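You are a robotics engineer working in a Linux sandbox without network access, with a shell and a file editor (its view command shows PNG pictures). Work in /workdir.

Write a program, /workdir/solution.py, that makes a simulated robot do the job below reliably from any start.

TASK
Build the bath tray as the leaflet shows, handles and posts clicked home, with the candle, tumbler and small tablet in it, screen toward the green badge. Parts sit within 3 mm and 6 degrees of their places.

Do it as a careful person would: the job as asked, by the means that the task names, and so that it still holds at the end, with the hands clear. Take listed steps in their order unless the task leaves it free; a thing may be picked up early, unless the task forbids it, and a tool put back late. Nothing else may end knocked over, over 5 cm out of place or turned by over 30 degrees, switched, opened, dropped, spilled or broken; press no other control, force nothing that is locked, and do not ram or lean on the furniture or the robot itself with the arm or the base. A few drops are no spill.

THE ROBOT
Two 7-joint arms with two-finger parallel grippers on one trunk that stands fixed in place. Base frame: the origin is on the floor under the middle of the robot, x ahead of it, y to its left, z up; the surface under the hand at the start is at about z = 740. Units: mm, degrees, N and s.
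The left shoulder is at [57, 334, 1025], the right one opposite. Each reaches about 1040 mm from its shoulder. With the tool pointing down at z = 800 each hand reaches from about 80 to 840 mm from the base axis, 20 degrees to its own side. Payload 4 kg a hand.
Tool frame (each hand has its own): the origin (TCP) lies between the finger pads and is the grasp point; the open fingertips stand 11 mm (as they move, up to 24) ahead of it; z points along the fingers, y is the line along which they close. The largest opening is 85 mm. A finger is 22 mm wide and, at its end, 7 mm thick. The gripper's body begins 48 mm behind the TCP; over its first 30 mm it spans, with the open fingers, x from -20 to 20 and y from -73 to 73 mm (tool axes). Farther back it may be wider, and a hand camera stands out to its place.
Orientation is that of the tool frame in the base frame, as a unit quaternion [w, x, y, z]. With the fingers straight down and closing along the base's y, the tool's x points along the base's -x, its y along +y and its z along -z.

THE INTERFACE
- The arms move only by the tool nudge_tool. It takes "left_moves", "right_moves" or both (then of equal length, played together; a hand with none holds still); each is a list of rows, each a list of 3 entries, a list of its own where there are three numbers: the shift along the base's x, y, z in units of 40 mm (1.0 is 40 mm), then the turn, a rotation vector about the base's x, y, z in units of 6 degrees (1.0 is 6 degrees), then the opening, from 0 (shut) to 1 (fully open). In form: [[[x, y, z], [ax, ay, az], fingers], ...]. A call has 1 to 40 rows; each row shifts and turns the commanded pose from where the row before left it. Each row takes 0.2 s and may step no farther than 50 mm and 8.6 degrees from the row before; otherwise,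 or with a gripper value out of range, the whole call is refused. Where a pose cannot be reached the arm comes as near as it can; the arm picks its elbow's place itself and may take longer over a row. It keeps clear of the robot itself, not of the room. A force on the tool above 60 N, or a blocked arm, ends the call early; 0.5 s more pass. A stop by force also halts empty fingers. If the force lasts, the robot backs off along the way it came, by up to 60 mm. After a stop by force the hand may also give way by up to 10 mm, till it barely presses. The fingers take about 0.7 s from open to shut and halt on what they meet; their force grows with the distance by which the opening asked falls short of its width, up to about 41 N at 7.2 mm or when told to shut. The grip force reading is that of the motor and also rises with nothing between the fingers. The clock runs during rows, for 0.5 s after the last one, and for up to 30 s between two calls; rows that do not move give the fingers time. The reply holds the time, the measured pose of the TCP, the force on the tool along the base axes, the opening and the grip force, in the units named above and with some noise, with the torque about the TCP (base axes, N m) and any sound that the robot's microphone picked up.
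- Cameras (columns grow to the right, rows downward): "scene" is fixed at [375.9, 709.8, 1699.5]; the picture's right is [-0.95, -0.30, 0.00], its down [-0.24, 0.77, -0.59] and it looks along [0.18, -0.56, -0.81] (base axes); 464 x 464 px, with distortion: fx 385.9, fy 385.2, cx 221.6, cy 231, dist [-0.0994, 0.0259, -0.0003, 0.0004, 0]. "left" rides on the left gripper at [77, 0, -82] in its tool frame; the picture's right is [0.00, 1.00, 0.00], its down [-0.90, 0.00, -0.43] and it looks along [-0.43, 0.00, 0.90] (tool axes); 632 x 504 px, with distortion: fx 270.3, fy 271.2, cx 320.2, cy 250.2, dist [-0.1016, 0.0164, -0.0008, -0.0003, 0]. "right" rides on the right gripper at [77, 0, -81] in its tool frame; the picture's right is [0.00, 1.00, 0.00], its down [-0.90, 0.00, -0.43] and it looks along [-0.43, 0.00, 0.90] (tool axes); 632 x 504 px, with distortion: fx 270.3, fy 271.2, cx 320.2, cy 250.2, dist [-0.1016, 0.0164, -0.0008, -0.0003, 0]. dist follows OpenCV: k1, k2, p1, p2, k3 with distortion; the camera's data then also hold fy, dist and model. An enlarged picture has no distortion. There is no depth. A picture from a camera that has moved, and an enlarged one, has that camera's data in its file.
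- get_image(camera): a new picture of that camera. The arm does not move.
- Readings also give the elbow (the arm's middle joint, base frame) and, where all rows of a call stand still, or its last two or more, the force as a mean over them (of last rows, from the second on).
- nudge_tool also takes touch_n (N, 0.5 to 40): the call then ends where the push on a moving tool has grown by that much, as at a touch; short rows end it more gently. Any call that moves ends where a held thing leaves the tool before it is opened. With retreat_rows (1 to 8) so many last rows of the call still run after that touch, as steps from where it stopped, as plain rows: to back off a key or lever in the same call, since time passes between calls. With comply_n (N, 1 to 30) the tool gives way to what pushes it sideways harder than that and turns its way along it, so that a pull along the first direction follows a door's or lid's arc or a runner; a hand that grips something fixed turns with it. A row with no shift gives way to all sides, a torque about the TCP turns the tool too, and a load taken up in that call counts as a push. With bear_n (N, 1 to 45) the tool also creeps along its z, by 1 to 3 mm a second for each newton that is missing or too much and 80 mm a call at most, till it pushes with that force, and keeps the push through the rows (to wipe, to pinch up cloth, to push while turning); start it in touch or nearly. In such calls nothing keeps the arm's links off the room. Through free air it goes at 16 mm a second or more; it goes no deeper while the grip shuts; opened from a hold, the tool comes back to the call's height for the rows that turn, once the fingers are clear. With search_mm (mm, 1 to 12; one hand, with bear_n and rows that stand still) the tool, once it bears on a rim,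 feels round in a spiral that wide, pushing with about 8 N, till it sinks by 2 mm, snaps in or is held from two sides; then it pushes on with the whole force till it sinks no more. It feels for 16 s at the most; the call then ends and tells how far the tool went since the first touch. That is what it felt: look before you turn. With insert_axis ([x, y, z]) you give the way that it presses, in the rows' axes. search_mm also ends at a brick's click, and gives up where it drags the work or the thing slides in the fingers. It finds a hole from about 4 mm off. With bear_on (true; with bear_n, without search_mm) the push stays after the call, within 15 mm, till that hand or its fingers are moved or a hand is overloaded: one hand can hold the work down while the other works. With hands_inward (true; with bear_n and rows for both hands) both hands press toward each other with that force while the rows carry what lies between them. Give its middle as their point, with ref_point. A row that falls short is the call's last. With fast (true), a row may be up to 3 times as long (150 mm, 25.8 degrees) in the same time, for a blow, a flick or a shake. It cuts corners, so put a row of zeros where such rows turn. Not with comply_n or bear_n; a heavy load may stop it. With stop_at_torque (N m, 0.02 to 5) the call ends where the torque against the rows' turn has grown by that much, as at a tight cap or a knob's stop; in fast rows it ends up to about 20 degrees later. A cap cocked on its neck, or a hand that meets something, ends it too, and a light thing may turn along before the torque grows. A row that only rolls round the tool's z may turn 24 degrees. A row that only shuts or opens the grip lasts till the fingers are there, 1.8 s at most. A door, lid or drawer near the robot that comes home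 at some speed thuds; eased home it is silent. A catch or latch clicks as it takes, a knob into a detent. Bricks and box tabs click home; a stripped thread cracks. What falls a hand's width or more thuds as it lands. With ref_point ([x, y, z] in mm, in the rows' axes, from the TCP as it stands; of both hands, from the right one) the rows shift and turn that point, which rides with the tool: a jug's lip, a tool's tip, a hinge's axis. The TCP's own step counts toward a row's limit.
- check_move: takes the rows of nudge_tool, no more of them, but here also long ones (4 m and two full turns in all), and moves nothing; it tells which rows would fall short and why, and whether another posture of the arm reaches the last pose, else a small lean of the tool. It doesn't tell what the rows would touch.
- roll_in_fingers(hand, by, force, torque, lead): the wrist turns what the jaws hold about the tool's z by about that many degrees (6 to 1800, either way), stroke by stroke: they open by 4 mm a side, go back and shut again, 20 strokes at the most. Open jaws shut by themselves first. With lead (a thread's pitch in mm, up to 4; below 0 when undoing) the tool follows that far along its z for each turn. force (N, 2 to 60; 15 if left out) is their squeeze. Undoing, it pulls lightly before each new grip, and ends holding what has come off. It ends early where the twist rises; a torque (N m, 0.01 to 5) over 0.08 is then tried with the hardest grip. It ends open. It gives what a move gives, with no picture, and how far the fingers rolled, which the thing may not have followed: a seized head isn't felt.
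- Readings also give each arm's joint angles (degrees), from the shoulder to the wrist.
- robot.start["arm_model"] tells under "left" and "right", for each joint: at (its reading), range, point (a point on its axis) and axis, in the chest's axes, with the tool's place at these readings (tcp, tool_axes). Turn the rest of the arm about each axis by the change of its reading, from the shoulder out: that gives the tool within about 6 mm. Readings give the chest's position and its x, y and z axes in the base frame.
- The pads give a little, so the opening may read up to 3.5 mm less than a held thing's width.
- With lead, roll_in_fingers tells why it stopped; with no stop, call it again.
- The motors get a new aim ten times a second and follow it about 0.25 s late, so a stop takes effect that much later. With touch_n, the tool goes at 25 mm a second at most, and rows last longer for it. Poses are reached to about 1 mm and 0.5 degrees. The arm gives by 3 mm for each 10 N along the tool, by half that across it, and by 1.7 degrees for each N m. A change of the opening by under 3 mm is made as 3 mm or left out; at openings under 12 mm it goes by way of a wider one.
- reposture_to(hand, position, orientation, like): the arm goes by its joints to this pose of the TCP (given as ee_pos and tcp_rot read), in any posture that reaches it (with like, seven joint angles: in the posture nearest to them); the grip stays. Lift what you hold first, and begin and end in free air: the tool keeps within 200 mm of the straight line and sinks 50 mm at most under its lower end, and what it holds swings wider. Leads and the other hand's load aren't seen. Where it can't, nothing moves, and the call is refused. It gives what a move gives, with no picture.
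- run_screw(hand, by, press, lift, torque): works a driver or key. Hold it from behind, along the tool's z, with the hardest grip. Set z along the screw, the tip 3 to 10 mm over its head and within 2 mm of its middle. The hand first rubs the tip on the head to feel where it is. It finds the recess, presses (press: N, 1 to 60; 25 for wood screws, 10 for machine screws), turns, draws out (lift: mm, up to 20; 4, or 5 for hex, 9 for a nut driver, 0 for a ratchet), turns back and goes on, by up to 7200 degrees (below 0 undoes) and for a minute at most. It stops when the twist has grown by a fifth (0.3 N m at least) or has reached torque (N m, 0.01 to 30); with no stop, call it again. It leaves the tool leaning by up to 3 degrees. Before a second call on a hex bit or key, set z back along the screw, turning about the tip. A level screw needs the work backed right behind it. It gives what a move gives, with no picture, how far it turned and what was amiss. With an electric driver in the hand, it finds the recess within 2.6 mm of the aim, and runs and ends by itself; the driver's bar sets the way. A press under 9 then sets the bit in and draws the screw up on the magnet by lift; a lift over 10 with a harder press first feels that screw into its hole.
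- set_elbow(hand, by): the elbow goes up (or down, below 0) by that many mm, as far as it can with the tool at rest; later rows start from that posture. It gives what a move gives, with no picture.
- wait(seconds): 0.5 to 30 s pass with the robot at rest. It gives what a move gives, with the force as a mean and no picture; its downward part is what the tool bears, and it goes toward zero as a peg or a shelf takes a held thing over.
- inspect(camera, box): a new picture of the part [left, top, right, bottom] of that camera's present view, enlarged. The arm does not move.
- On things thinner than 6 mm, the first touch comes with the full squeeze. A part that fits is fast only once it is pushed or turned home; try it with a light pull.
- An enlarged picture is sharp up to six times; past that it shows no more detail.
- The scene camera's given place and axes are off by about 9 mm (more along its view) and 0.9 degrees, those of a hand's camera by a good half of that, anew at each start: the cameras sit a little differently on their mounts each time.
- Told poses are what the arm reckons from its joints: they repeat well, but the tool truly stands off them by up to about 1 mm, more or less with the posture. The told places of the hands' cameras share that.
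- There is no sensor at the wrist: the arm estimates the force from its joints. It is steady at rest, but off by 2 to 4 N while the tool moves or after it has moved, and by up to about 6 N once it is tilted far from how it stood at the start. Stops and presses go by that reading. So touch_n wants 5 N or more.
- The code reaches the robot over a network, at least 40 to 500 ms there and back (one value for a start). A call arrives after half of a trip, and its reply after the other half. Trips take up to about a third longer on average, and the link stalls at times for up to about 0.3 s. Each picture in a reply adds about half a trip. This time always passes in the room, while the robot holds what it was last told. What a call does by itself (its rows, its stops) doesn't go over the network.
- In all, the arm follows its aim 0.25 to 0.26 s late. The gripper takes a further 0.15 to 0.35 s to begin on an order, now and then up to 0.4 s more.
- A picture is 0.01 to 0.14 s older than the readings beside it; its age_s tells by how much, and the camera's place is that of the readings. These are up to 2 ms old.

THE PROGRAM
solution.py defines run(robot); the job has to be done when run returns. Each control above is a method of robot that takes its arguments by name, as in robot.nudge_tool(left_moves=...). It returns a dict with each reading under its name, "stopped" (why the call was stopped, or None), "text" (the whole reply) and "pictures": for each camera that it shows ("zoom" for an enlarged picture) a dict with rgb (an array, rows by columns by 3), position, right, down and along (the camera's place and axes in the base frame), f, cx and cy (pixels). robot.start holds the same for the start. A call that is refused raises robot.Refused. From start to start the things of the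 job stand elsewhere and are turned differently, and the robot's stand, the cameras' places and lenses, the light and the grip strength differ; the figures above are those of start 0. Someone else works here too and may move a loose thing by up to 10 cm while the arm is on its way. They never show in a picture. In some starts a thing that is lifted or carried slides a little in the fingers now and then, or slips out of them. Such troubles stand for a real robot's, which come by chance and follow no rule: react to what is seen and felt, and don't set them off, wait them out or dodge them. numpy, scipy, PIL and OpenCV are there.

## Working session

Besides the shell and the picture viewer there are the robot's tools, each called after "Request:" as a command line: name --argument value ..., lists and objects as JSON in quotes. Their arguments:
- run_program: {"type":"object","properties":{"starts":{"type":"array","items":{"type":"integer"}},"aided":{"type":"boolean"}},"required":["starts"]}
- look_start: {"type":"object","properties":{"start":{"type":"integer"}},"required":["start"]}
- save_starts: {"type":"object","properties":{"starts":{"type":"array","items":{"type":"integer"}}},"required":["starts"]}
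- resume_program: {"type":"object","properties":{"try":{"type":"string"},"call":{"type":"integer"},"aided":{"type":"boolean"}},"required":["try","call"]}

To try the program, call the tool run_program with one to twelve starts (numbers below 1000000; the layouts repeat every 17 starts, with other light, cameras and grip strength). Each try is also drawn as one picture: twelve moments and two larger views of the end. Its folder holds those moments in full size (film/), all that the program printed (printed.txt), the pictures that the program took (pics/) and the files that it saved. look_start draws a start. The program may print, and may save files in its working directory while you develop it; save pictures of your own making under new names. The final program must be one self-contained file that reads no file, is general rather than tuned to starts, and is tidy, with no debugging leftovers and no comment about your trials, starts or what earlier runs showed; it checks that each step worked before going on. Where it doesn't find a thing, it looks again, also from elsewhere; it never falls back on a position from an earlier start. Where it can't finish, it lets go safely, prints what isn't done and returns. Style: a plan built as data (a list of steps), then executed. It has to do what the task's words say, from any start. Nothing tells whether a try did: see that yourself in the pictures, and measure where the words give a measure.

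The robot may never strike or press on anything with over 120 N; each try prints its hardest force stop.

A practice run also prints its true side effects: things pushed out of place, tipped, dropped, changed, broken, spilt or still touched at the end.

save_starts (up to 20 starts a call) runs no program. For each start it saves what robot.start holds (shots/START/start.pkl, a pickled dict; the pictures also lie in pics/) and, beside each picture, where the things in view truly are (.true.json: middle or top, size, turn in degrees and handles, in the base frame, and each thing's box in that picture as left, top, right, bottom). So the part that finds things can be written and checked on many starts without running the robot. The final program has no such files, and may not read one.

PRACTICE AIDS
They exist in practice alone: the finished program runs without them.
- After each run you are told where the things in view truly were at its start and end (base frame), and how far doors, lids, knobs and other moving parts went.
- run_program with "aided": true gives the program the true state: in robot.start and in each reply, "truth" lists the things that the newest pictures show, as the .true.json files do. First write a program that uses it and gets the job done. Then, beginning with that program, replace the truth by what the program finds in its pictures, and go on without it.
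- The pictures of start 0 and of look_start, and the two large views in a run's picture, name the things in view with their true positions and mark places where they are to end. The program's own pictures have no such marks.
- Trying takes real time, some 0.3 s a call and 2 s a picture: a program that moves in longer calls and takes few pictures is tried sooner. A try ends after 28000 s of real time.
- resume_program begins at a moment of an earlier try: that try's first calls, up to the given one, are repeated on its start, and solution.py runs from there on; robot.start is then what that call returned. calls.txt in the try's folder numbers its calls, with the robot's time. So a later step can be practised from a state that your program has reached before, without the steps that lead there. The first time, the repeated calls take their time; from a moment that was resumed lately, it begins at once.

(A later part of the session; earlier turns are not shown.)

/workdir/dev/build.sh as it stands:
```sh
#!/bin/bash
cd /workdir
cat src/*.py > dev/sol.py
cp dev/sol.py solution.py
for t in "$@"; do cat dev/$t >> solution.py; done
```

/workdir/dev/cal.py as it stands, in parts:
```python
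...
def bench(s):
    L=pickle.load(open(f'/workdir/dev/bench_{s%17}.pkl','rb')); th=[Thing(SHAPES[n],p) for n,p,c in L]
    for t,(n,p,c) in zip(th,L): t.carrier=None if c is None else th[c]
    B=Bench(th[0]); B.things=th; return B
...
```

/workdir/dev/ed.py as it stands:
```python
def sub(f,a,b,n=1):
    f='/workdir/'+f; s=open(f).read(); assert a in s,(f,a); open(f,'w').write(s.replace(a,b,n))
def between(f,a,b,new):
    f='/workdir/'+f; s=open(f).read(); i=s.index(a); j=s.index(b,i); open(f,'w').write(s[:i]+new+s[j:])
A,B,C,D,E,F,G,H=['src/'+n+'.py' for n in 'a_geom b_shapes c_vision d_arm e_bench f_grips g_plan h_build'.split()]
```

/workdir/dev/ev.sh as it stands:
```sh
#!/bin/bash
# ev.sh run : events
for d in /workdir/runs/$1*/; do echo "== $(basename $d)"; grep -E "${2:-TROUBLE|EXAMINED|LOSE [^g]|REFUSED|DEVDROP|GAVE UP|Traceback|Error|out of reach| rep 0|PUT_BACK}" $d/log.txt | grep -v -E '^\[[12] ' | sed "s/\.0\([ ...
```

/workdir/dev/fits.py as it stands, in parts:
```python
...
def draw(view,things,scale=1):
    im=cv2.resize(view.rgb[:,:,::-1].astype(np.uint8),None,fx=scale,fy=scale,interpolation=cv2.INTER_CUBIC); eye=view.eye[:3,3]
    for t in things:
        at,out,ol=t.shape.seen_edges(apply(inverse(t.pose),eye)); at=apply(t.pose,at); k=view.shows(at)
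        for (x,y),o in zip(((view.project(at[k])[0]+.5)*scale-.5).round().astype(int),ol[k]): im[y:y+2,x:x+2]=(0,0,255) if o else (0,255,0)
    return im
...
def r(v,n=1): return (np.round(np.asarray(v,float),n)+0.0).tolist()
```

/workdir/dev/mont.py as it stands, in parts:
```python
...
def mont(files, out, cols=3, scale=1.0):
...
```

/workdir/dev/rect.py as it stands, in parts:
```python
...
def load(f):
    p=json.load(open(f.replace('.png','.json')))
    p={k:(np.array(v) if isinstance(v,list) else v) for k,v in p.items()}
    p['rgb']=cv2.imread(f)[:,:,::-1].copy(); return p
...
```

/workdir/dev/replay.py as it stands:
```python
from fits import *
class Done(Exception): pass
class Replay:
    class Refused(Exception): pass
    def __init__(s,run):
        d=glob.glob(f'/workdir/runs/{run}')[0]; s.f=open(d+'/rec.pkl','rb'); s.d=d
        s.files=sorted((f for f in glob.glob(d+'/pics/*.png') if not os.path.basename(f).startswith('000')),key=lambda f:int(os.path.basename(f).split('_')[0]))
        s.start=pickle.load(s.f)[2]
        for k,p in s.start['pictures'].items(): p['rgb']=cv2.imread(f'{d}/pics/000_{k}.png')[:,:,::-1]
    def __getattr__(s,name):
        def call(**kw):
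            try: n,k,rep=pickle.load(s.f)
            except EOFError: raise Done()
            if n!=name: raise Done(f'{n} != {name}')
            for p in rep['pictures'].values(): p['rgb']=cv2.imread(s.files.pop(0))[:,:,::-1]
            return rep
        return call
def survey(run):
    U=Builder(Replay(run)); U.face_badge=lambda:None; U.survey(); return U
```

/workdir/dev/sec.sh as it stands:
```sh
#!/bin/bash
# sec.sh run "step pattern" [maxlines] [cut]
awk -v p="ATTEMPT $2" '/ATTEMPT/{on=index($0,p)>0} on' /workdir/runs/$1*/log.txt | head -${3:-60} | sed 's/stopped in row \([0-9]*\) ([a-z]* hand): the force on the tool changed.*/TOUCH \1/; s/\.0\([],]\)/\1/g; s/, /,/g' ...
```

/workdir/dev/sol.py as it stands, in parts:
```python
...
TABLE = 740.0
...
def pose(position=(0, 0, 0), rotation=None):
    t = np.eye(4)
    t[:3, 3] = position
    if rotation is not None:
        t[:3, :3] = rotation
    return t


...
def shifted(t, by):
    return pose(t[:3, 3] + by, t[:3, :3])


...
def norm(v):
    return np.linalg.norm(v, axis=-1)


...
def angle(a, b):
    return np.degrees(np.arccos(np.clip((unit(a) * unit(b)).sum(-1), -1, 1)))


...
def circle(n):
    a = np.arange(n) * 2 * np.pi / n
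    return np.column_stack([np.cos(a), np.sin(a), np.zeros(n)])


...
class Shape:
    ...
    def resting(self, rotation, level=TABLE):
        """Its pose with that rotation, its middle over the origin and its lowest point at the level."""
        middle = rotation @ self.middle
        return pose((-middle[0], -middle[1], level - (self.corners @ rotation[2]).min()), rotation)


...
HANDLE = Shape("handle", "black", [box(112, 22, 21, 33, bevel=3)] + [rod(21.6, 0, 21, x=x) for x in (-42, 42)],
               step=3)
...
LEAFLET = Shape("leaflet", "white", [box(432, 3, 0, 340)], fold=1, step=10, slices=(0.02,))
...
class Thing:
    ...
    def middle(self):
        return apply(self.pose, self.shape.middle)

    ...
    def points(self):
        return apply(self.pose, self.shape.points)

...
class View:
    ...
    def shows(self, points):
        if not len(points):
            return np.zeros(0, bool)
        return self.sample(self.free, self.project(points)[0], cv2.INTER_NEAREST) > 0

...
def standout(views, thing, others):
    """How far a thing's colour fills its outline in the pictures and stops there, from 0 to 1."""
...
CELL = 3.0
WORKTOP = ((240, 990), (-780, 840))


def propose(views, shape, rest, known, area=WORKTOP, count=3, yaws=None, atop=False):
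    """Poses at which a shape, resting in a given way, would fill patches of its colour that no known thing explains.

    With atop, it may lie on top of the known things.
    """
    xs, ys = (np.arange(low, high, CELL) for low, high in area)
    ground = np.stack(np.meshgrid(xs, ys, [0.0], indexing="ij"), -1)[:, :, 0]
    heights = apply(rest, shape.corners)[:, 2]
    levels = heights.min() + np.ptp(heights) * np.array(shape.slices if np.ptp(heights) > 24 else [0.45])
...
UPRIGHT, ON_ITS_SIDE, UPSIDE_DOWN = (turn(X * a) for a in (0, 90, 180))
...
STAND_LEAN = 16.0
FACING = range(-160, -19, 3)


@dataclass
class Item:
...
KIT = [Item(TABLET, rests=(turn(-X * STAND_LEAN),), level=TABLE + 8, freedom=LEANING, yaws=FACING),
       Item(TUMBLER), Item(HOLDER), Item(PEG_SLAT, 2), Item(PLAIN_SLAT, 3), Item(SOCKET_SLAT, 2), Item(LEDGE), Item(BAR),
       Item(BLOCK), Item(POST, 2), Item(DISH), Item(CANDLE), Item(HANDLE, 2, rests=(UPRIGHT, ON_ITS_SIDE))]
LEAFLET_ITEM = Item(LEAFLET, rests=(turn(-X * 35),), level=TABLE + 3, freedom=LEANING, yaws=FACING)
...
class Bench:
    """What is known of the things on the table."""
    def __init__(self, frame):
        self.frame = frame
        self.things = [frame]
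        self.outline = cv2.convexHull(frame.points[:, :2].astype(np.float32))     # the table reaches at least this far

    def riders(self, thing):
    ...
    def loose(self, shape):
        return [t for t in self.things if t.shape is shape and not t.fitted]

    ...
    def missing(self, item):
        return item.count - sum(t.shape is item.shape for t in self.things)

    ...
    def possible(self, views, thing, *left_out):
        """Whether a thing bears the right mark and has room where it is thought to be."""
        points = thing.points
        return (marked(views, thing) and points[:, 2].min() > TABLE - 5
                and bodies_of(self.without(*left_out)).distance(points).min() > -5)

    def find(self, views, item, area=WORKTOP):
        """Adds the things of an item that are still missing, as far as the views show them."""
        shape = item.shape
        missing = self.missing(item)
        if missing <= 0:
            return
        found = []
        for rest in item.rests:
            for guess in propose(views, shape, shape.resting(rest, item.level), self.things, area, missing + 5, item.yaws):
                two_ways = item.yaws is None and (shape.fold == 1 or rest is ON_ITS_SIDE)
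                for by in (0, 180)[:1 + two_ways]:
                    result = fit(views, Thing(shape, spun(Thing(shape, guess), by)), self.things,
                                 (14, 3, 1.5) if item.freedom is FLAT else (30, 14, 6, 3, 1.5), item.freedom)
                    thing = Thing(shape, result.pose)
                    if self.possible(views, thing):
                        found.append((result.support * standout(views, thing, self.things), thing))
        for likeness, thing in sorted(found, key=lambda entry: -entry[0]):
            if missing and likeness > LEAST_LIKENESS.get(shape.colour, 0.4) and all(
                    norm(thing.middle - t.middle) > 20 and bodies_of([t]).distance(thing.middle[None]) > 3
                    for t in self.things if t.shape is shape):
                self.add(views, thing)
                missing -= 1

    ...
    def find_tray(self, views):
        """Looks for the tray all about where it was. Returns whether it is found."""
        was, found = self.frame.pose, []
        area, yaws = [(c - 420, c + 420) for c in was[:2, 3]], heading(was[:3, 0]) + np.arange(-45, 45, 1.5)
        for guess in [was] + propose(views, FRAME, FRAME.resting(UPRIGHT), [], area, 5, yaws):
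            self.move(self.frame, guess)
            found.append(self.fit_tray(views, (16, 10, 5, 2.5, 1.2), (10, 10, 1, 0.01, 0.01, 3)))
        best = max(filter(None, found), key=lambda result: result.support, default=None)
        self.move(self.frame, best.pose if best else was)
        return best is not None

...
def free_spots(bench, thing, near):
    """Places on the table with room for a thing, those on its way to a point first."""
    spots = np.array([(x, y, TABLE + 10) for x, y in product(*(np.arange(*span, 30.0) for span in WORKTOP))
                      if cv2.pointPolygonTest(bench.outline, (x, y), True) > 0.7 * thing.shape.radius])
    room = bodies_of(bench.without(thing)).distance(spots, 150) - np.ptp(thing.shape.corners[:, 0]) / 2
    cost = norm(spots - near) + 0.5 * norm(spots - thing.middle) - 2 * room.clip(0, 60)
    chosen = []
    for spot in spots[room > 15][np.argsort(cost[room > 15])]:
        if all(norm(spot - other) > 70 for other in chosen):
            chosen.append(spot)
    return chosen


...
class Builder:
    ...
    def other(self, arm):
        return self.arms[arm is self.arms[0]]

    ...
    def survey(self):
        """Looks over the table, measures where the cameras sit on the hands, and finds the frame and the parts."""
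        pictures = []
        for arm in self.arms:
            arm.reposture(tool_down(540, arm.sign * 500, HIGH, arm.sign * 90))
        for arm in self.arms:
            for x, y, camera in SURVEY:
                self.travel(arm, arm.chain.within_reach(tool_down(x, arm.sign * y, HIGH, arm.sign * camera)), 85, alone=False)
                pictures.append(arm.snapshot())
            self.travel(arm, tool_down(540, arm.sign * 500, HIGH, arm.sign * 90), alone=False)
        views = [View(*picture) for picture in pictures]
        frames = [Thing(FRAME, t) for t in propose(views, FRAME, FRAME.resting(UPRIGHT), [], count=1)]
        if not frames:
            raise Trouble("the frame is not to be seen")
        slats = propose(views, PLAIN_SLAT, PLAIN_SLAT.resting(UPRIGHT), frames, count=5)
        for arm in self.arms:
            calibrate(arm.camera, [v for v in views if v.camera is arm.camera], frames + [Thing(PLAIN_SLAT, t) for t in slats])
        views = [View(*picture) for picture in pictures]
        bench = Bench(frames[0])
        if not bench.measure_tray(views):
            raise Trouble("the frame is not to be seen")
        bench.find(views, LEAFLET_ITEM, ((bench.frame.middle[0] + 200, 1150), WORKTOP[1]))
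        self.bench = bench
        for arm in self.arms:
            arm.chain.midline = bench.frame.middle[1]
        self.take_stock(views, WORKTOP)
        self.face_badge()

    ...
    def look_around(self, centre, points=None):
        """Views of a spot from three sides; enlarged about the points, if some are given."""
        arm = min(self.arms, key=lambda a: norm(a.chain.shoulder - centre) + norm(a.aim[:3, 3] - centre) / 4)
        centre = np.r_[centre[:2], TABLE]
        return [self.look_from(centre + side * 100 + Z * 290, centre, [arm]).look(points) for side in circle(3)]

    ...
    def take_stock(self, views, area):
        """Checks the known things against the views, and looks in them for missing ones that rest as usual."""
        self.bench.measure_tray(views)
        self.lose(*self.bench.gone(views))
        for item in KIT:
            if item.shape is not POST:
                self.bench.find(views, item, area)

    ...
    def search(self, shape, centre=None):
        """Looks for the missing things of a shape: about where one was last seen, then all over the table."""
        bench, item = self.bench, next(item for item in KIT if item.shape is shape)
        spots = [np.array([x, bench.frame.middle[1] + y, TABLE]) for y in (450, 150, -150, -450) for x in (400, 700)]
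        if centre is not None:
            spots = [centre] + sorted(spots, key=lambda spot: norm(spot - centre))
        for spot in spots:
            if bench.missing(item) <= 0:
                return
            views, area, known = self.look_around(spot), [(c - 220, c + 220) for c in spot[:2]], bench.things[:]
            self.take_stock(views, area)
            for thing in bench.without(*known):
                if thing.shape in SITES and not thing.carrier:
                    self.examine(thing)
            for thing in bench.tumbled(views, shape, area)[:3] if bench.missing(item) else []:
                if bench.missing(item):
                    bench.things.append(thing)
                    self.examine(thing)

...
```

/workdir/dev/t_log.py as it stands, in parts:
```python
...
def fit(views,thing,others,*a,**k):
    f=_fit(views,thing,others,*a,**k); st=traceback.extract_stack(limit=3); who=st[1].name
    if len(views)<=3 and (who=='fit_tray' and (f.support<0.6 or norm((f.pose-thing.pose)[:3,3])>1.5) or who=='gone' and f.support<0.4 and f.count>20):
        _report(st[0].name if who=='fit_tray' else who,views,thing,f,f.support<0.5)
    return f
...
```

View /workdir/dev/m.png

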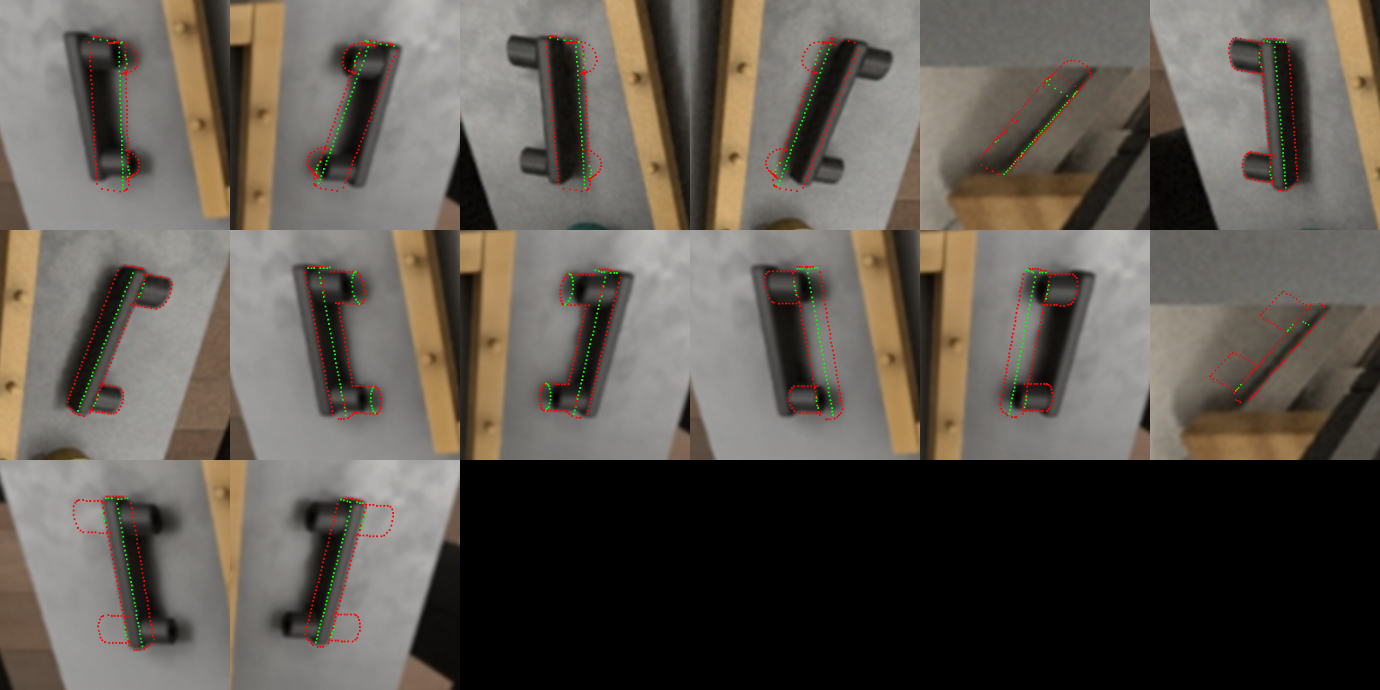

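```bash
cd /workdir/dev; cat > e5.py <<'E'
from ed import *
sub(E,'''                    thing = Thing(shape, result.pose)
                    if self.possible(views, thing):''','''                    if shape.colour == "black" and 0.25 < result.support < 0.6:      # it may have settled on the shadow
                        result = max([result] + [fit(views, Thing(shape, shifted(result.pose, off)), self.things, (4, 3, 1.5))
                                                 for off in circle(8) * 9], key=lambda other: other.support)
                    thing = Thing(shape, result.pose)
                    if self.possible(views, thing):''')
sub(E,'''        self.things = [frame]
''','''        self.things = [frame]
        self.area = frame.middle[:2, None] + WORKTOP
''')
sub(C,"WORKTOP = ((240, 990), (-780, 840))\n","")
sub(C,"def propose(views, shape, rest, known, area=WORKTOP, count=3,","def propose(views, shape, rest, known, area, count,")
sub(E,"FACING = range(-160, -19, 3)\n","""FACING = range(-160, -19, 3)
BEFORE_THE_ROBOT = ((240, 990), (-780, 840))
WORKTOP = ((-290, 460), (-680, 680))      # from the frame's middle
""")
sub(E,"def find(self, views, item, area=WORKTOP):","def find(self, views, item, area):")
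sub(F,"for span in WORKTOP))","for span in bench.area))")
sub(H,"FRAME.resting(UPRIGHT), [], count=1)","FRAME.resting(UPRIGHT), [], BEFORE_THE_ROBOT, 1)")
sub(H,"frames, count=5)","frames, BEFORE_THE_ROBOT, 5)")
sub(H,"1150), WORKTOP[1]))","1150), bench.area[1]))")
sub(H,"self.take_stock(views, WORKTOP)","self.take_stock(views, bench.area)")
sub(H,'''            views, area, known = self.look_around(spot), [(c - 220, c + 220) for c in spot[:2]], bench.things[:]
''','''            views, known = self.look_around(spot), bench.things[:]
            area = np.clip(spot[:2, None] + (-240, 240), bench.area[:, :1], bench.area[:, 1:])
''')
sub(E,"[(c - 420, c + 420) for c in was[:2, 3]]","was[:2, 3:] + (-420, 420)")
E
python3 e5.py; ./build.sh t_log.py; cat > t31.py <<'E'
from replay import *
import time,json
for run in sys.argv[1:]:
    t0=time.time(); U=survey(run); B=U.bench; s=int(run.split('start')[1])%17
    T={(t['name'],tuple(t['centre'])) for g in glob.glob(f'/workdir/shots/{s}/pics/*.true.json') for t in json.load(open(g))['things'] if 'centre' in t}
    err=[(n.split()[-1],round(min([norm((t.middle-c)[:2]) for t in B.things if t.shape.name.split()[-1]==n.split()[-1]] or [99]),1)) for n,c in T]
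    print(run,s,f'{time.time()-t0:.0f}s','missing',[i.shape.name for i in KIT+[LEAFLET_ITEM] if B.missing(i)],[e for e in err if e[1]>3 and e[0] not in('stand','leaflet')],[r(t.middle,0) for t in B.loose(HANDLE)],flush=True)
E
export OMP_NUM_THREADS=1 OPENBLAS_NUM_THREADS=1; (python3 t31.py 017_start20{2,3,4,5,6} > o1.txt 2>&1 & python3 t31.py 017_start2{07,08,09,10,11} > o2.txt 2>&1; wait); cat o1.txt o2.txt | cut -c1-220
```

```text
017_start202 15 52s missing [] [] [[412.0, -118.0, 751.0], [383.0, 294.0, 751.0]]
017_start203 16 45s missing [] [] [[358.0, -132.0, 751.0], [335.0, 163.0, 751.0]]
017_start204 0 47s missing [] [] [[360.0, 188.0, 751.0], [380.0, -258.0, 751.0]]
017_start205 1 47s missing ['leaflet'] [] [[382.0, 113.0, 751.0], [349.0, -278.0, 751.0]]
017_start206 2 49s missing ['leaflet'] [] [[410.0, -186.0, 751.0], [397.0, 238.0, 751.0]]
017_start207 3 58s missing [] [] [[381.0, 22.0, 751.0], [369.0, 325.0, 751.0]]
017_start208 4 45s missing [] [] [[338.0, 194.0, 751.0], [320.0, -216.0, 751.0]]
017_start209 5 46s missing [] [] [[373.0, -99.0, 751.0], [328.0, 515.0, 751.0]]
017_start210 6 45s missing ['leaflet'] [] [[375.0, -130.0, 751.0], [379.0, 273.0, 751.0]]
017_start211 7 45s missing [] [] [[338.0, 226.0, 751.0], [342.0, -156.0, 757.0]]
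```

```bash
cd /workdir/dev; cat > t32.py <<'E'
from replay import *
ims=[]
def fnd(B,vs,item,area):
    out=[]
    for g in propose(vs,LEAFLET,LEAFLET.resting(item.rests[0],item.level),B.things,area,6,item.yaws):
        f=fit(vs,Thing(LEAFLET,g),B.things,(30,14,6,3,1.5),item.freedom); t=Thing(LEAFLET,f.pose)
        out.append((round(f.support,2),round(standout(vs,t,B.things),2),B.possible(vs,t),r(t.middle-B.frame.middle,0),round(angle(t.pose[:3,2],Z)),round(t.points[:,2].min()),t))
    out.sort(key=lambda o:-o[0]*o[1]); print(run,*out[0][:-1]); t=out[0][-1]
    ims.extend(cv2.resize(draw(v,[t]),None,fx=.5,fy=.5,interpolation=cv2.INTER_AREA) for v in sorted(vs,key=lambda v:-v.shows(t.points).mean())[:2]); raise Done
Bench.find=fnd
for run in sys.argv[1:]:
    try: survey(run)
    except Done: pass
mont(ims,'m.png',4)
E
python3 t32.py 017_start2{04,05,06,10}
```

```text
017_start204 0.67 0.59 False [408.0, 54.0, 125.0] 33 735
017_start205 0.69 0.57 False [416.0, 179.0, 125.0] 32 731
017_start206 0.6 0.51 False [375.0, 88.0, 126.0] 32 733Traceback (most recent call last):
  File "/workdir/dev/t32.py", line 12, in <module>
    try: survey(run)
         ~~~~~~^^^^^
  File "/workdir/dev/replay.py", line 19, in survey
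    U=Builder(Replay(run)); U.face_badge=lambda:None; U.survey(); return U
                                                      ~~~~~~~~^^
  File "/workdir/dev/sol.py", line 1571, in survey
    bench.find(views, LEAFLET_ITEM, ((bench.frame.middle[0] + 200, 1150), bench.area[1]))
    ~~~~~~~~~~^^^^^^^^^^^^^^^^^^^^^^^^^^^^^^^^^^^^^^^^^^^^^^^^^^^^^^^^^^^^^^^^^^^^^^^^^^^
  File "/workdir/dev/t32.py", line 8, in fnd
    out.sort(key=lambda o:-o[0]*o[1]); print(run,*out[0][:-1]); t=out[0][-1]
                                                  ~~~^^^
IndexError: list index out of range
```

```bash
cd /workdir/dev; python3 - <<'E'
from ed import *
sub(E,"points[:, 2].min() > TABLE - 5\n","points[:, 2].min() > TABLE - max(5, thing.shape.radius / 15)\n")
E
./build.sh t_log.py; python3 -c "import sol"; rm -rf ../runs/017_start20[01]
```

```text
(no output)
```

Request:
run_program --starts '[221,222,223,224,225,226]'

```text
start 221: the program ran to its end; ended at 948 s after 572 calls; force stops 0; side effects: none; picture: runs/018_start221/film.png
truly, at the start (base frame, mm): bath tray frame middle [535.0, 12.0, 759.0], turned -91.0 degrees; peg slat middle [482.0, 459.0, 751.0], turned 179.0 degrees; plain slat middle [482.0, -386.0, 747.0], turned -1.0 degrees; socket slat middle [569.0, 496.0, 755.0], turned -163.0 degrees; plain slat middle [374.0, 366.0, 747.0], turned -166.0 degrees; socket slat middle [545.0, -399.0, 755.0], turned 0.0 degrees; plain slat middle [754.0, 316.0, 747.0], turned 40.0 degrees; peg slat middle [389.0, -444.0, 751.0], turned -17.0 degrees; back bar middle [702.0, -391.0, 747.0], turned 110.0 degrees; grooved ledge middle [602.0, -407.0, 750.0], turned -86.0 degrees; votive dish middle [382.0, 61.0, 753.0], turned -21.0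 degrees; tumbler holder middle [380.0, -57.0, 754.0], turned -132.0 degrees; votive candle middle [694.0, 487.0, 763.0], turned -7.0 degrees; tumbler middle [781.0, 167.0, 784.0], turned 50.0 degrees; small tablet middle [728.0, -178.0, 814.0], turned -76.0 degrees; tray handle middle [361.0, 189.0, 751.0], turned -137.0 degrees
truly, at the end (base frame, mm): bath tray frame middle [539.0, 12.0, 759.0], turned -91.0 degrees; peg slat middle [545.0, 210.0, 779.0], turned 88.0 degrees; plain slat middle [536.0, -120.0, 775.0], turned 88.0 degrees; socket slat middle [541.0, 78.0, 783.0], turned -92.0 degrees; plain slat middle [543.0, 143.0, 775.0], turned -92.0 degrees; socket slat middle [537.0, -54.0, 783.0], turned -92.0 degrees; plain slat middle [539.0, 12.0, 775.0], turned 89.0 degrees; peg slat middle [534.0, -186.0, 779.0], turned 89.0 degrees; back bar middle [565.0, 11.0, 874.0], turned -92.0 degrees; grooved ledge middle [513.0, 12.0, 792.0], turned 88.0 degrees; votive dish middle [545.0, 210.0, 794.0], turned 7.0 degrees; tumbler holder middle [533.0, -185.0, 795.0], turned -132.0 degrees; votive candle middle [545.0, 210.0, 818.0], turned -39.0 degrees; tumbler middle [533.0, -186.0, 839.0], turned 19.0 degrees; small tablet middle [540.0, 12.0, 857.0], turned -92.0 degrees; tray handle middle [532.0, -250.0, 785.0], turned 88.0 degrees
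The bath tray is built.

start 222: the program ran to its end; ended at 743 s after 464 calls; force stops 0; side effects: none; picture: runs/018_start222/film.png
truly, at the start (base frame, mm): bath tray frame middle [530.0, -60.0, 759.0], turned -91.0 degrees; peg slat middle [507.0, 322.0, 751.0], turned 111.0 degrees; plain slat middle [469.0, -474.0, 747.0], turned -2.0 degrees; socket slat middle [673.0, 466.0, 755.0], turned 105.0 degrees; plain slat middle [363.0, 313.0, 747.0], turned -179.0 degrees; socket slat middle [584.0, -451.0, 755.0], turned -12.0 degrees; plain slat middle [718.0, 327.0, 747.0], turned 100.0 degrees; peg slat middle [367.0, -447.0, 751.0], turned 3.0 degrees; back bar middle [835.0, -335.0, 747.0], turned 83.0 degrees; grooved ledge middle [734.0, -544.0, 750.0], turned 91.0 degrees; votive dish middle [374.0, -12.0, 753.0], turned -93.0 degrees; tumbler holder middle [367.0, -106.0, 754.0], turned 119.0 degrees; votive candle middle [710.0, 244.0, 763.0], turned -50.0 degrees; tumbler middle [784.0, 82.0, 784.0], turned -8.0 degrees; small tablet middle [685.0, -227.0, 814.0], turned -106.0 degrees; tray handle middle [382.0, 113.0, 751.0], turned 148.0 degrees
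truly, at the end (base frame, mm): bath tray frame middle [530.0, -60.0, 759.0], turned -91.0 degrees; peg slat middle [533.0, 137.0, 779.0], turned 89.0 degrees; plain slat middle [529.0, -192.0, 775.0], turned 89.0 degrees; socket slat middle [532.0, 5.0, 783.0], turned -91.0 degrees; plain slat middle [532.0, 71.0, 775.0], turned 89.0 degrees; socket slat middle [529.0, -127.0, 783.0], turned -91.0 degrees; plain slat middle [530.0, -61.0, 775.0], turned 89.0 degrees; peg slat middle [528.0, -258.0, 779.0], turned 89.0 degrees; back bar middle [859.0, -338.0, 750.0], turned 82.0 degrees; grooved ledge middle [505.0, -60.0, 792.0], turned -91.0 degrees; votive dish middle [374.0, -12.0, 753.0], turned -93.0 degrees; tumbler holder middle [367.0, -106.0, 754.0], turned 119.0 degrees; votive candle middle [710.0, 244.0, 763.0], turned -50.0 degrees; tumbler middle [784.0, 82.0, 784.0], turned -8.0 degrees; small tablet middle [685.0, -227.0, 814.0], turned -106.0 degrees; tray handle middle [527.0, -322.0, 785.0], turned 90.0 degrees
Stopped: back bar (middle): no grip suits it as it lies.
Not done: back bar (middle), tumbler holder (right), votive dish (left), candle (left), tumbler (right), tablet (middle).

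start 223: the program ran to its end; ended at 849 s after 579 calls; force stops 0; side effects: none; picture: runs/018_start223/film.png
truly, at the start (base frame, mm): bath tray frame middle [564.0, 27.0, 759.0], turned -90.0 degrees; peg slat middle [466.0, 486.0, 751.0], turned -5.0 degrees; plain slat middle [466.0, -369.0, 747.0], turned 2.0 degrees; socket slat middle [561.0, 476.0, 755.0], turned 1.0 degrees; plain slat middle [387.0, 408.0, 747.0], turned -8.0 degrees; socket slat middle [543.0, -356.0, 755.0], turned 1.0 degrees; plain slat middle [630.0, 453.0, 747.0], turned -4.0 degrees; peg slat middle [371.0, -351.0, 751.0], turned 9.0 degrees; back bar middle [865.0, -307.0, 747.0], turned -165.0 degrees; grooved ledge middle [633.0, -361.0, 750.0], turned -89.0 degrees; votive dish middle [407.0, 95.0, 753.0], turned 66.0 degrees; tumbler holder middle [410.0, -38.0, 754.0], turned 173.0 degrees; votive candle middle [759.0, 186.0, 763.0], turned 101.0 degrees; tumbler middle [790.0, 419.0, 784.0], turned 179.0 degrees; small tablet middle [743.0, -110.0, 814.0], turned -99.0 degrees; tray handle middle [396.0, 238.0, 751.0], turned -146.0 degrees
truly, at the end (base frame, mm): bath tray frame middle [564.0, 27.0, 759.0], turned -90.0 degrees; peg slat middle [564.0, 225.0, 779.0], turned -90.0 degrees; plain slat middle [564.0, -105.0, 775.0], turned 90.0 degrees; socket slat middle [564.0, 93.0, 783.0], turned -90.0 degrees; plain slat middle [564.0, 159.0, 775.0], turned -90.0 degrees; socket slat middle [564.0, -39.0, 783.0], turned -90.0 degrees; plain slat middle [564.0, 27.0, 775.0], turned -90.0 degrees; peg slat middle [564.0, -170.0, 779.0], turned 90.0 degrees; back bar middle [590.0, 27.0, 874.0], turned -90.0 degrees; grooved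 ledge middle [538.0, 26.0, 792.0], turned 90.0 degrees; votive dish middle [564.0, 225.0, 794.0], turned 81.0 degrees; tumbler holder middle [564.0, -170.0, 795.0], turned 143.0 degrees; votive candle middle [563.0, 224.0, 818.0], turned 176.0 degrees; tumbler middle [563.0, -170.0, 839.0], turned 134.0 degrees; small tablet middle [565.0, 28.0, 857.0], turned -90.0 degrees; tray handle middle [564.0, -235.0, 785.0], turned 90.0 degrees
The bath tray is built.

start 224: the program ran to its end; ended at 991 s after 553 calls; force stops 0; side effects: none; picture: runs/018_start224/film.png
truly, at the start (base frame, mm): bath tray frame middle [545.0, 100.0, 759.0], turned -90.0 degrees; peg slat middle [465.0, 548.0, 751.0], turned -1.0 degrees; plain slat middle [470.0, -320.0, 747.0], turned 7.0 degrees; socket slat middle [593.0, 535.0, 755.0], turned -1.0 degrees; plain slat middle [385.0, 480.0, 747.0], turned 5.0 degrees; socket slat middle [553.0, -291.0, 755.0], turned -6.0 degrees; plain slat middle [690.0, 297.0, 747.0], turned 0.0 degrees; peg slat middle [374.0, -347.0, 751.0], turned 6.0 degrees; back bar middle [788.0, -322.0, 747.0], turned 102.0 degrees; grooved ledge middle [646.0, -338.0, 750.0], turned -93.0 degrees; votive dish middle [413.0, 201.0, 753.0], turned 0.0 degrees; tumbler holder middle [402.0, 127.0, 754.0], turned 0.0 degrees; votive candle middle [714.0, 549.0, 763.0], turned 65.0 degrees; tumbler middle [724.0, 452.0, 784.0], turned 16.0 degrees; small tablet middle [733.0, -115.0, 814.0], turned -110.0 degrees; tray handle middle [369.0, 325.0, 751.0], turned 123.0 degrees
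truly, at the end (base frame, mm): bath tray frame middle [545.0, 100.0, 759.0], turned -90.0 degrees; peg slat middle [545.0, 298.0, 779.0], turned -90.0 degrees; plain slat middle [545.0, -32.0, 775.0], turned 90.0 degrees; socket slat middle [545.0, 166.0, 783.0], turned -90.0 degrees; plain slat middle [545.0, 232.0, 775.0], turned -90.0 degrees; socket slat middle [545.0, 34.0, 783.0], turned -90.0 degrees; plain slat middle [545.0, 100.0, 775.0], turned 90.0 degrees; peg slat middle [545.0, -98.0, 779.0], turned 90.0 degrees; back bar middle [571.0, 100.0, 874.0], turned -90.0 degrees; grooved ledge middle [519.0, 100.0, 792.0], turned -90.0 degrees; votive dish middle [545.0, 297.0, 794.0], turned 29.0 degrees; tumbler holder middle [545.0, -98.0, 795.0], turned -30.0 degrees; votive candle middle [545.0, 297.0, 818.0], turned 49.0 degrees; tumbler middle [544.0, -98.0, 839.0], turned -44.0 degrees; small tablet middle [545.0, 100.0, 857.0], turned -90.0 degrees; tray handle middle [545.0, -162.0, 785.0], turned 90.0 degrees
The bath tray is built.

start 225: the program ran to its end; ended at 2064 s after 1043 calls; force stops 0; side effects: none; picture: runs/018_start225/film.png
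truly, at the start (base frame, mm): bath tray frame middle [500.0, 14.0, 759.0], turned -93.0 degrees; peg slat middle [424.0, 418.0, 751.0], turned 6.0 degrees; plain slat middle [411.0, -416.0, 747.0], turned -6.0 degrees; socket slat middle [531.0, 434.0, 755.0], turned 4.0 degrees; plain slat middle [342.0, 451.0, 747.0], turned -7.0 degrees; socket slat middle [511.0, -405.0, 755.0], turned -13.0 degrees; plain slat middle [645.0, 465.0, 747.0], turned 6.0 degrees; peg slat middle [325.0, -367.0, 751.0], turned 175.0 degrees; back bar middle [718.0, -495.0, 747.0], turned -70.0 degrees; grooved ledge middle [817.0, -318.0, 750.0], turned -83.0 degrees; votive dish middle [351.0, 83.0, 753.0], turned 123.0 degrees; tumbler holder middle [319.0, -55.0, 754.0], turned 155.0 degrees; votive candle middle [700.0, 329.0, 763.0], turned -153.0 degrees; tumbler middle [685.0, 194.0, 784.0], turned -131.0 degrees; small tablet middle [698.0, -181.0, 814.0], turned -95.0 degrees; tray handle middle [339.0, 193.0, 751.0], turned -4.0 degrees
truly, at the end (base frame, mm): bath tray frame middle [500.0, 13.0, 759.0], turned -93.0 degrees; peg slat middle [510.0, 211.0, 779.0], turned -93.0 degrees; plain slat middle [494.0, -118.0, 775.0], turned 87.0 degrees; socket slat middle [504.0, 79.0, 783.0], turned -93.0 degrees; plain slat middle [501.0, 13.0, 775.0], turned -93.0 degrees; socket slat middle [497.0, -52.0, 783.0], turned -93.0 degrees; plain slat middle [507.0, 145.0, 775.0], turned -93.0 degrees; peg slat middle [491.0, -184.0, 779.0], turned -93.0 degrees; back bar middle [526.0, 12.0, 874.0], turned 87.0 degrees; grooved ledge middle [476.0, 14.0, 792.0], turned 87.0 degrees; votive dish middle [510.0, 211.0, 795.0], turned 151.0 degrees; tumbler holder middle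 [491.0, -184.0, 796.0], turned 167.0 degrees; votive candle middle [511.0, 210.0, 818.0], turned -171.0 degrees; tumbler middle [685.0, 194.0, 784.0], turned -131.0 degrees; small tablet middle [698.0, -181.0, 814.0], turned -95.0 degrees; tray handle middle [488.0, -248.0, 785.0], turned 87.0 degrees
Stopped: candle (left): it is not to be seen.
Not done: candle (left), tumbler (right), tablet (middle).

start 226: the program ran to its end; ended at 840 s after 585 calls; force stops 0; side effects: none; picture: runs/018_start226/film.png
truly, at the start (base frame, mm): bath tray frame middle [536.0, 160.0, 759.0], turned -92.0 degrees; peg slat middle [467.0, 553.0, 751.0], turned -2.0 degrees; plain slat middle [477.0, -258.0, 747.0], turned 0.0 degrees; socket slat middle [559.0, 607.0, 755.0], turned -20.0 degrees; plain slat middle [395.0, 572.0, 747.0], turned 4.0 degrees; socket slat middle [879.0, -213.0, 755.0], turned 158.0 degrees; plain slat middle [711.0, 552.0, 747.0], turned -19.0 degrees; peg slat middle [367.0, -347.0, 751.0], turned -10.0 degrees; back bar middle [754.0, -248.0, 747.0], turned -118.0 degrees; grooved ledge middle [625.0, -346.0, 750.0], turned -84.0 degrees; votive dish middle [358.0, 271.0, 753.0], turned -4.0 degrees; tumbler holder middle [377.0, 90.0, 754.0], turned -115.0 degrees; votive candle middle [731.0, 348.0, 763.0], turned 98.0 degrees; tumbler middle [687.0, 99.0, 784.0], turned 158.0 degrees; small tablet middle [776.0, 21.0, 814.0], turned -84.0 degrees; tray handle middle [330.0, 515.0, 751.0], turned 4.0 degrees
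truly, at the end (base frame, mm): bath tray frame middle [536.0, 160.0, 759.0], turned -92.0 degrees; peg slat middle [543.0, 357.0, 779.0], turned -92.0 degrees; plain slat middle [531.0, 29.0, 775.0], turned -92.0 degrees; socket slat middle [538.0, 226.0, 783.0], turned -92.0 degrees; plain slat middle [541.0, 292.0, 775.0], turned -92.0 degrees; socket slat middle [534.0, 94.0, 783.0], turned -92.0 degrees; plain slat middle [536.0, 160.0, 775.0], turned -92.0 degrees; peg slat middle [529.0, -38.0, 779.0], turned -92.0 degrees; back bar middle [562.0, 159.0, 874.0], turned -92.0 degrees; grooved ledge middle [512.0, 162.0, 792.0], turned 88.0 degrees; votive dish middle [543.0, 357.0, 794.0], turned 9.0 degrees; tumbler holder middle [529.0, -37.0, 795.0], turned -147.0 degrees; votive candle middle [543.0, 357.0, 818.0], turned 96.0 degrees; tumbler middle [529.0, -37.0, 839.0], turned 141.0 degrees; small tablet middle [537.0, 160.0, 857.0], turned -92.0 degrees; tray handle middle [526.0, -102.0, 785.0], turned 88.0 degrees
The bath tray is built.
```

```bash
cd /workdir/dev; ./ev.sh 018 "" 120 | head -90
```

```text
== 018_start221
[178 327] TROUBLE pick it slipped out of the fingers
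[190 356] EXAMINED peg slat kept [390,-445,752] tilt 1 flip [1,1,1]
== 018_start222
[110 223] LOSE pick [(plain slat,363,313,747.0)]
[110 223] TROUBLE pick the fingers did not close on it
[126 254] EXAMINED plain slat kept [356,404,748] tilt 1 flip [1,1,1]
[432 662] TROUBLE pick it slipped out of the fingers
[444 681] EXAMINED back bar kept [858,-337,750] tilt 2 flip [1,1,1]
[451 694] LOSE pick [(back bar,858,-337,750.0)]
[451 694] TROUBLE pick the fingers did not close on it
[463 711] EXAMINED back bar kept [861,-338,752] tilt 3 flip [1,1,1]
[463 711] TROUBLE choose no grip suits it as it lies
== 018_start223
[138 255] EXAMINED plain slat kept [386,408,748] tilt 1 flip [1,1,1]
== 018_start224
== 018_start225
[501 731] LOSE confirm [(candle,509,211,818.0)]
[501 731] TROUBLE pick things are no longer where they were
[552 858] EXAMINED candle DROPPED [824,-39,813] tilt 70 flip [-1,1,-1]
[623 1031] TROUBLE attempt it is not to be seen
[676 1153] EXAMINED candle kept [839,-39,801] tilt 53 flip [1,-1,-1]
[678 1164]   . r rep 0  [819,-90.7,1080.4] F [-2,1,2] w 84.8  
[680 1167] LOSE confirm [(candle,839,-39,801.0)]
[680 1167] TROUBLE pick things are no longer where they were
[792 1442] EXAMINED candle DROPPED [821,-39,817] tilt 112 flip [-1,-1,1]
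[804 1472] TROUBLE attempt it is not to be seen
[969 1878] EXAMINED candle DROPPED [825,-39,813] tilt 71 flip [1,-1,-1]
[983 1911] TROUBLE attempt it is not to be seen
== 018_start226
[56 142] LOSE confirm [(socket slat,879,-213,755.0)]
[56 142] TROUBLE pick things are no longer where they were
[68 160] EXAMINED socket slat kept [859,-157,755] tilt 1 flip [1,1,1]
```

```bash
cd /workdir/dev; ./sec.sh 018_start222 "back bar" 30 170; ./sec.sh 018_start225 "candle" 60 170 | grep -v anchor | grep -v ' nud '
```

```text
[426 650] ATTEMPT back bar (middle)
[426 650] PICK right back bar at [835,-334,747] site (0,0,7.0) tilt 11 tip 11 gap 10 cost 4.0 to [556,-61,867]
[427 656]   . r nud 20  [819.9,-332.3,818.2] F [1,-1,-1] w 41.1  
[428 656]   fit confirm back bar 1 sup 0.91 n 178 dbt 0.35 d [-0.2,-0.2,-0.1] r [0,-0,-0.1] at [834.6,-334.6,746.9]
[429 657]   . r nud 1  [822.6,-333.3,804.8] F [-0,0,-1] w 41.1  
[430 659]   . r nud 8 {'touch_n': 10} [830.1,-334.3,769.3] F [1,-0,0] w 41.1  
[431 661]   . r nud 5  [828.5,-333.7,770.7] F [1,-0,2] w 20.7  
[432 662]   . r nud 3  [828.4,-334.3,793] F [2,-0,0] w 11.6 stopped in row 3 (right hand): the held thing left the tool; the commanded pose is now the measured one 
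[432 662] LOSE go [('back bar',833,-335,771.0)]
[432 662] TROUBLE pick it slipped out of the fingers
[432 662] ATTEMPT back bar (middle)
[432 662] SEARCH 
[433 667]   . r nud 15  [731.6,-333.5,945.2] F [2,-0,-0] w 84.8  
[435 670]   . r nud 9  [729,-297.8,945.7] F [1,0,0] w 84.8  
[437 673]   . r nud 14  [720.4,-383.1,945.6] F [1,1,-1] w 84.8  
[438 673]   fit measure_tray frame 3 sup 0.79 n 2500 dbt 0.21 d [-1.1,1.2,-0.1] r [-0,0,0] at [529.5,-59.7,758.9]
[438 673] TAKE_STOCK -> ['missing']
[439 677]   . r nud 8  [731,-334.4,945.6] F [0,0,-1] w 84.8  
[441 679]   . r nud 7  [729.4,-285.9,945.5] F [1,-0,0] w 84.8  
[443 681]   . r nud 9  [727.7,-400.7,945.5] F [2,0,0] w 84.8  
[444 681]   fit examine back bar 3 sup 0.56 n 534 dbt 0.80 d [-0.4,-0.2,3.3] r [1.3,1.8,0.1] at [858.4,-336.9,750.3]
[444 681] EXAMINED back bar kept [858,-337,750] tilt 2 flip [1,1,1]
[444 681] PICK right back bar at [858,-337,750] site (0,0,7.0) tilt 16 tip 15 gap 10 cost 5.5 to [554,-60,867]
[445 686]   . r nud 15  [841.2,-344.9,820.3] F [1,-1,-0] w 40.5  
[446 686]   fit confirm back bar 1 sup 0.54 n 185 dbt 0.41 d [-0.1,0.2,0] r [-0,0,-0.1] at [858.3,-336.7,750.3]
[447 687]   . r nud 1  [844.5,-342.7,806.2] F [0,0,0] w 40.5  
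[448 690]   . r nud 8 {'touch_n': 10} [853.4,-339.4,771.8] F [1,-1,-0] w 40.5  
[449 691]   . r nud 5  [851.3,-339.2,771.9] F [2,-2,1] w 13.9  
[450 693]   . r nud 3  [851.3,-339.2,771.9] F [2,-2,1] w 40.5  
[451 694]   . r nud 4  [839.4,-345.4,820.3] F [2,0,-0] w 40.5  
[475 700] ATTEMPT candle (left)
[475 700] PICK left candle at [700,329,763] site (0,0,32) tilt 0 tip 0 gap 10 cost 0.0 to [509,210,795]
[477 704]   fit confirm candle 1 sup 0.88 n 108 dbt 1.15 d [-1.6,0.1,-2.2] r [0.3,-0.2,-0] at [698.4,328.7,760.4]
[477 704]   fit gone handle 1 sup 0.39 n 111 dbt 1.48 d [-0.2,0.6,-0] r [-0,-0,0.1] at [511.7,274.7,784.9]
[481 710] INSERT 
[484 713]   fit measure_load candle 2 sup 0.69 n 82 dbt 0.85 d [0.1,-0.2,-1.6] r [0.1,0.1,0] at [509.2,210.1,851.9]
[487 715]   fit measure_load candle 2 sup 0.78 n 76 dbt 0.89 d [-0.1,-0,-0.1] r [0.1,0.1,-0] at [509.3,210.3,840.7]
[494 722]   fit measure_load candle 2 sup 0.81 n 43 dbt 0.96 d [-0,-0,-0] r [0,0.1,-0] at [509.3,210.7,816]
[497 727] CHECK 
[499 727]   fit check candle 2 sup 0.94 n 145 dbt 0.34 d [0.7,-0.2,-0.8] r [0.3,-0.1,-0] at [510.2,210.5,817.1]
[501 731] ATTEMPT candle (left)
[501 731] SEARCH 
[507 744] TAKE_STOCK -> ['missing','candle']
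[513 759] TAKE_STOCK -> ['missing','candle']
[521 778] TAKE_STOCK -> ['missing','candle']
[527 795]   fit measure_tray frame 3 sup 0.74 n 317 dbt 0.54 d [1.6,-1.4,0.2] r [0,-0,0.4] at [501.6,11.6,759.6]
[527 795] TAKE_STOCK -> ['missing','candle']
[533 810]   fit measure_tray frame 3 sup 0.64 n 1641 dbt 0.34 d [-2.2,0.6,-0.2] r [-0,-0,-0.5] at [499.5,12.2,759.3]
[533 810] TAKE_STOCK -> ['missing','candle']
[540 828] TAKE_STOCK -> ['missing','candle']
[546 845] TAKE_STOCK -> ['missing','candle']
```

```bash
cd /workdir/dev; grep -h "fit gone" ../runs/018*/log.txt | awk '{print $5,$6,$7,$8,$9,$10,$11}' | sed 's/ dbt//' | sort | awk '{k=$1; a[k]=a[k]" "$(NF-2)"x"$NF} END{for(k in a) print k,substr(a[k],1,200)}'; grep -E "^\[501 " ../runs/018_start225/log.txt | cut -c1-150; grep -E "ATTEMPT|measure_tray frame 1" ../runs/018_start221/log.txt | grep -B1 measure_tray | cut -c1-130 | head -20; grep -m1 TAKE_STOCK ../runs/018*/log.txt; ls ../runs/018_start225/f501*
```

```text
candle  0.18x83
handle  0.39x111
[501 731]   fit confirm tumbler 1 sup 0.97 n 153 dbt 0.30 d [-0.6, 0.5, 0.2] r [0.0, -0.0, -0.0] at [684.2, 194.7, 784.2]
[501 731]   fit gone candle 1 sup 0.18 n 83 dbt 1.73 d [0.1, 0.3, -0.0] r [-0.0, 0.0, 0.0] at [509.5, 211.1, 817.9]
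[501 731] LOSE confirm [('candle', 509.0, 211.0, 818.0)]
[501 731] TROUBLE pick things are no longer where they were
[501 731] ATTEMPT candle (left)
[501 731] SEARCH 
[31 114] ATTEMPT socket slat (left)
[40 132]   fit measure_tray frame 1 sup 0.80 n 427 dbt 0.26 d [-0.7, 1.3, -0.7] r [0.0, -0.0, -0.2] at [533.6, 13.3, 758.4]
[55 147] ATTEMPT socket slat (right)
[64 169]   fit measure_tray frame 1 sup 0.82 n 545 dbt 0.17 d [1.8, -0.9, 1.3] r [-0.0, -0.0, -0.1] at [535.4, 12.1, 759.5]
--
[100 213] ATTEMPT plain slat (middle)
[109 234]   fit measure_tray frame 1 sup 0.85 n 743 dbt 0.12 d [-1.5, 1.0, -1.2] r [0.0, 0.0, 0.0] at [534.1, 13.5, 758.3]
--
[261 464] ATTEMPT handle (left)
[283 513]   fit measure_tray frame 1 sup 0.91 n 590 dbt 0.25 d [-2.3, 0.0, -1.2] r [-0.0, 0.0, 0.1] at [533.7, 12.2, 758.3]
[308 543] ATTEMPT post (left)
[319 560]   fit measure_tray frame 1 sup 0.84 n 1221 dbt 0.11 d [0.2, 1.1, -1.0] r [0.0, 0.0, 0.1] at [534.2, 13.6, 757.3]
--
[378 637] ATTEMPT grooved ledge (middle)
[387 661]   fit measure_tray frame 1 sup 0.89 n 569 dbt 0.15 d [2.4, -1.3, 1.3] r [0.0, -0.0, -0.0] at [536.4, 12.5, 759.7]
--
[426 712] ATTEMPT tumbler holder (right)
[435 733]   fit measure_tray frame 1 sup 0.88 n 598 dbt 0.22 d [-2.6, 0.6, -0.9] r [0.0, -0.0, -0.2] at [534.0, 13.3, 758.6]
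[448 746]   fit measure_tray frame 1 sup 0.89 n 770 dbt 0.20 d [2.7, -0.7, 0.6] r [0.0, -0.0, -0.7] at [537.2, 13.6, 758.7]
--
../runs/018_start221/log.txt:[28 73] TAKE_STOCK -> ['missing']
../runs/018_start222/log.txt:[28 68] TAKE_STOCK -> ['missing']
../runs/018_start223/log.txt:[28 68] TAKE_STOCK -> ['missing', 'plain slat']
../runs/018_start224/log.txt:[28 75] TAKE_STOCK -> ['missing']
../runs/018_start225/log.txt:[28 70] TAKE_STOCK -> ['missing']
../runs/018_start226/log.txt:[28 62] TAKE_STOCK -> ['missing']
../runs/018_start225/f501_candle.jpg
../runs/018_start225/f501_tumbler.jpg
```

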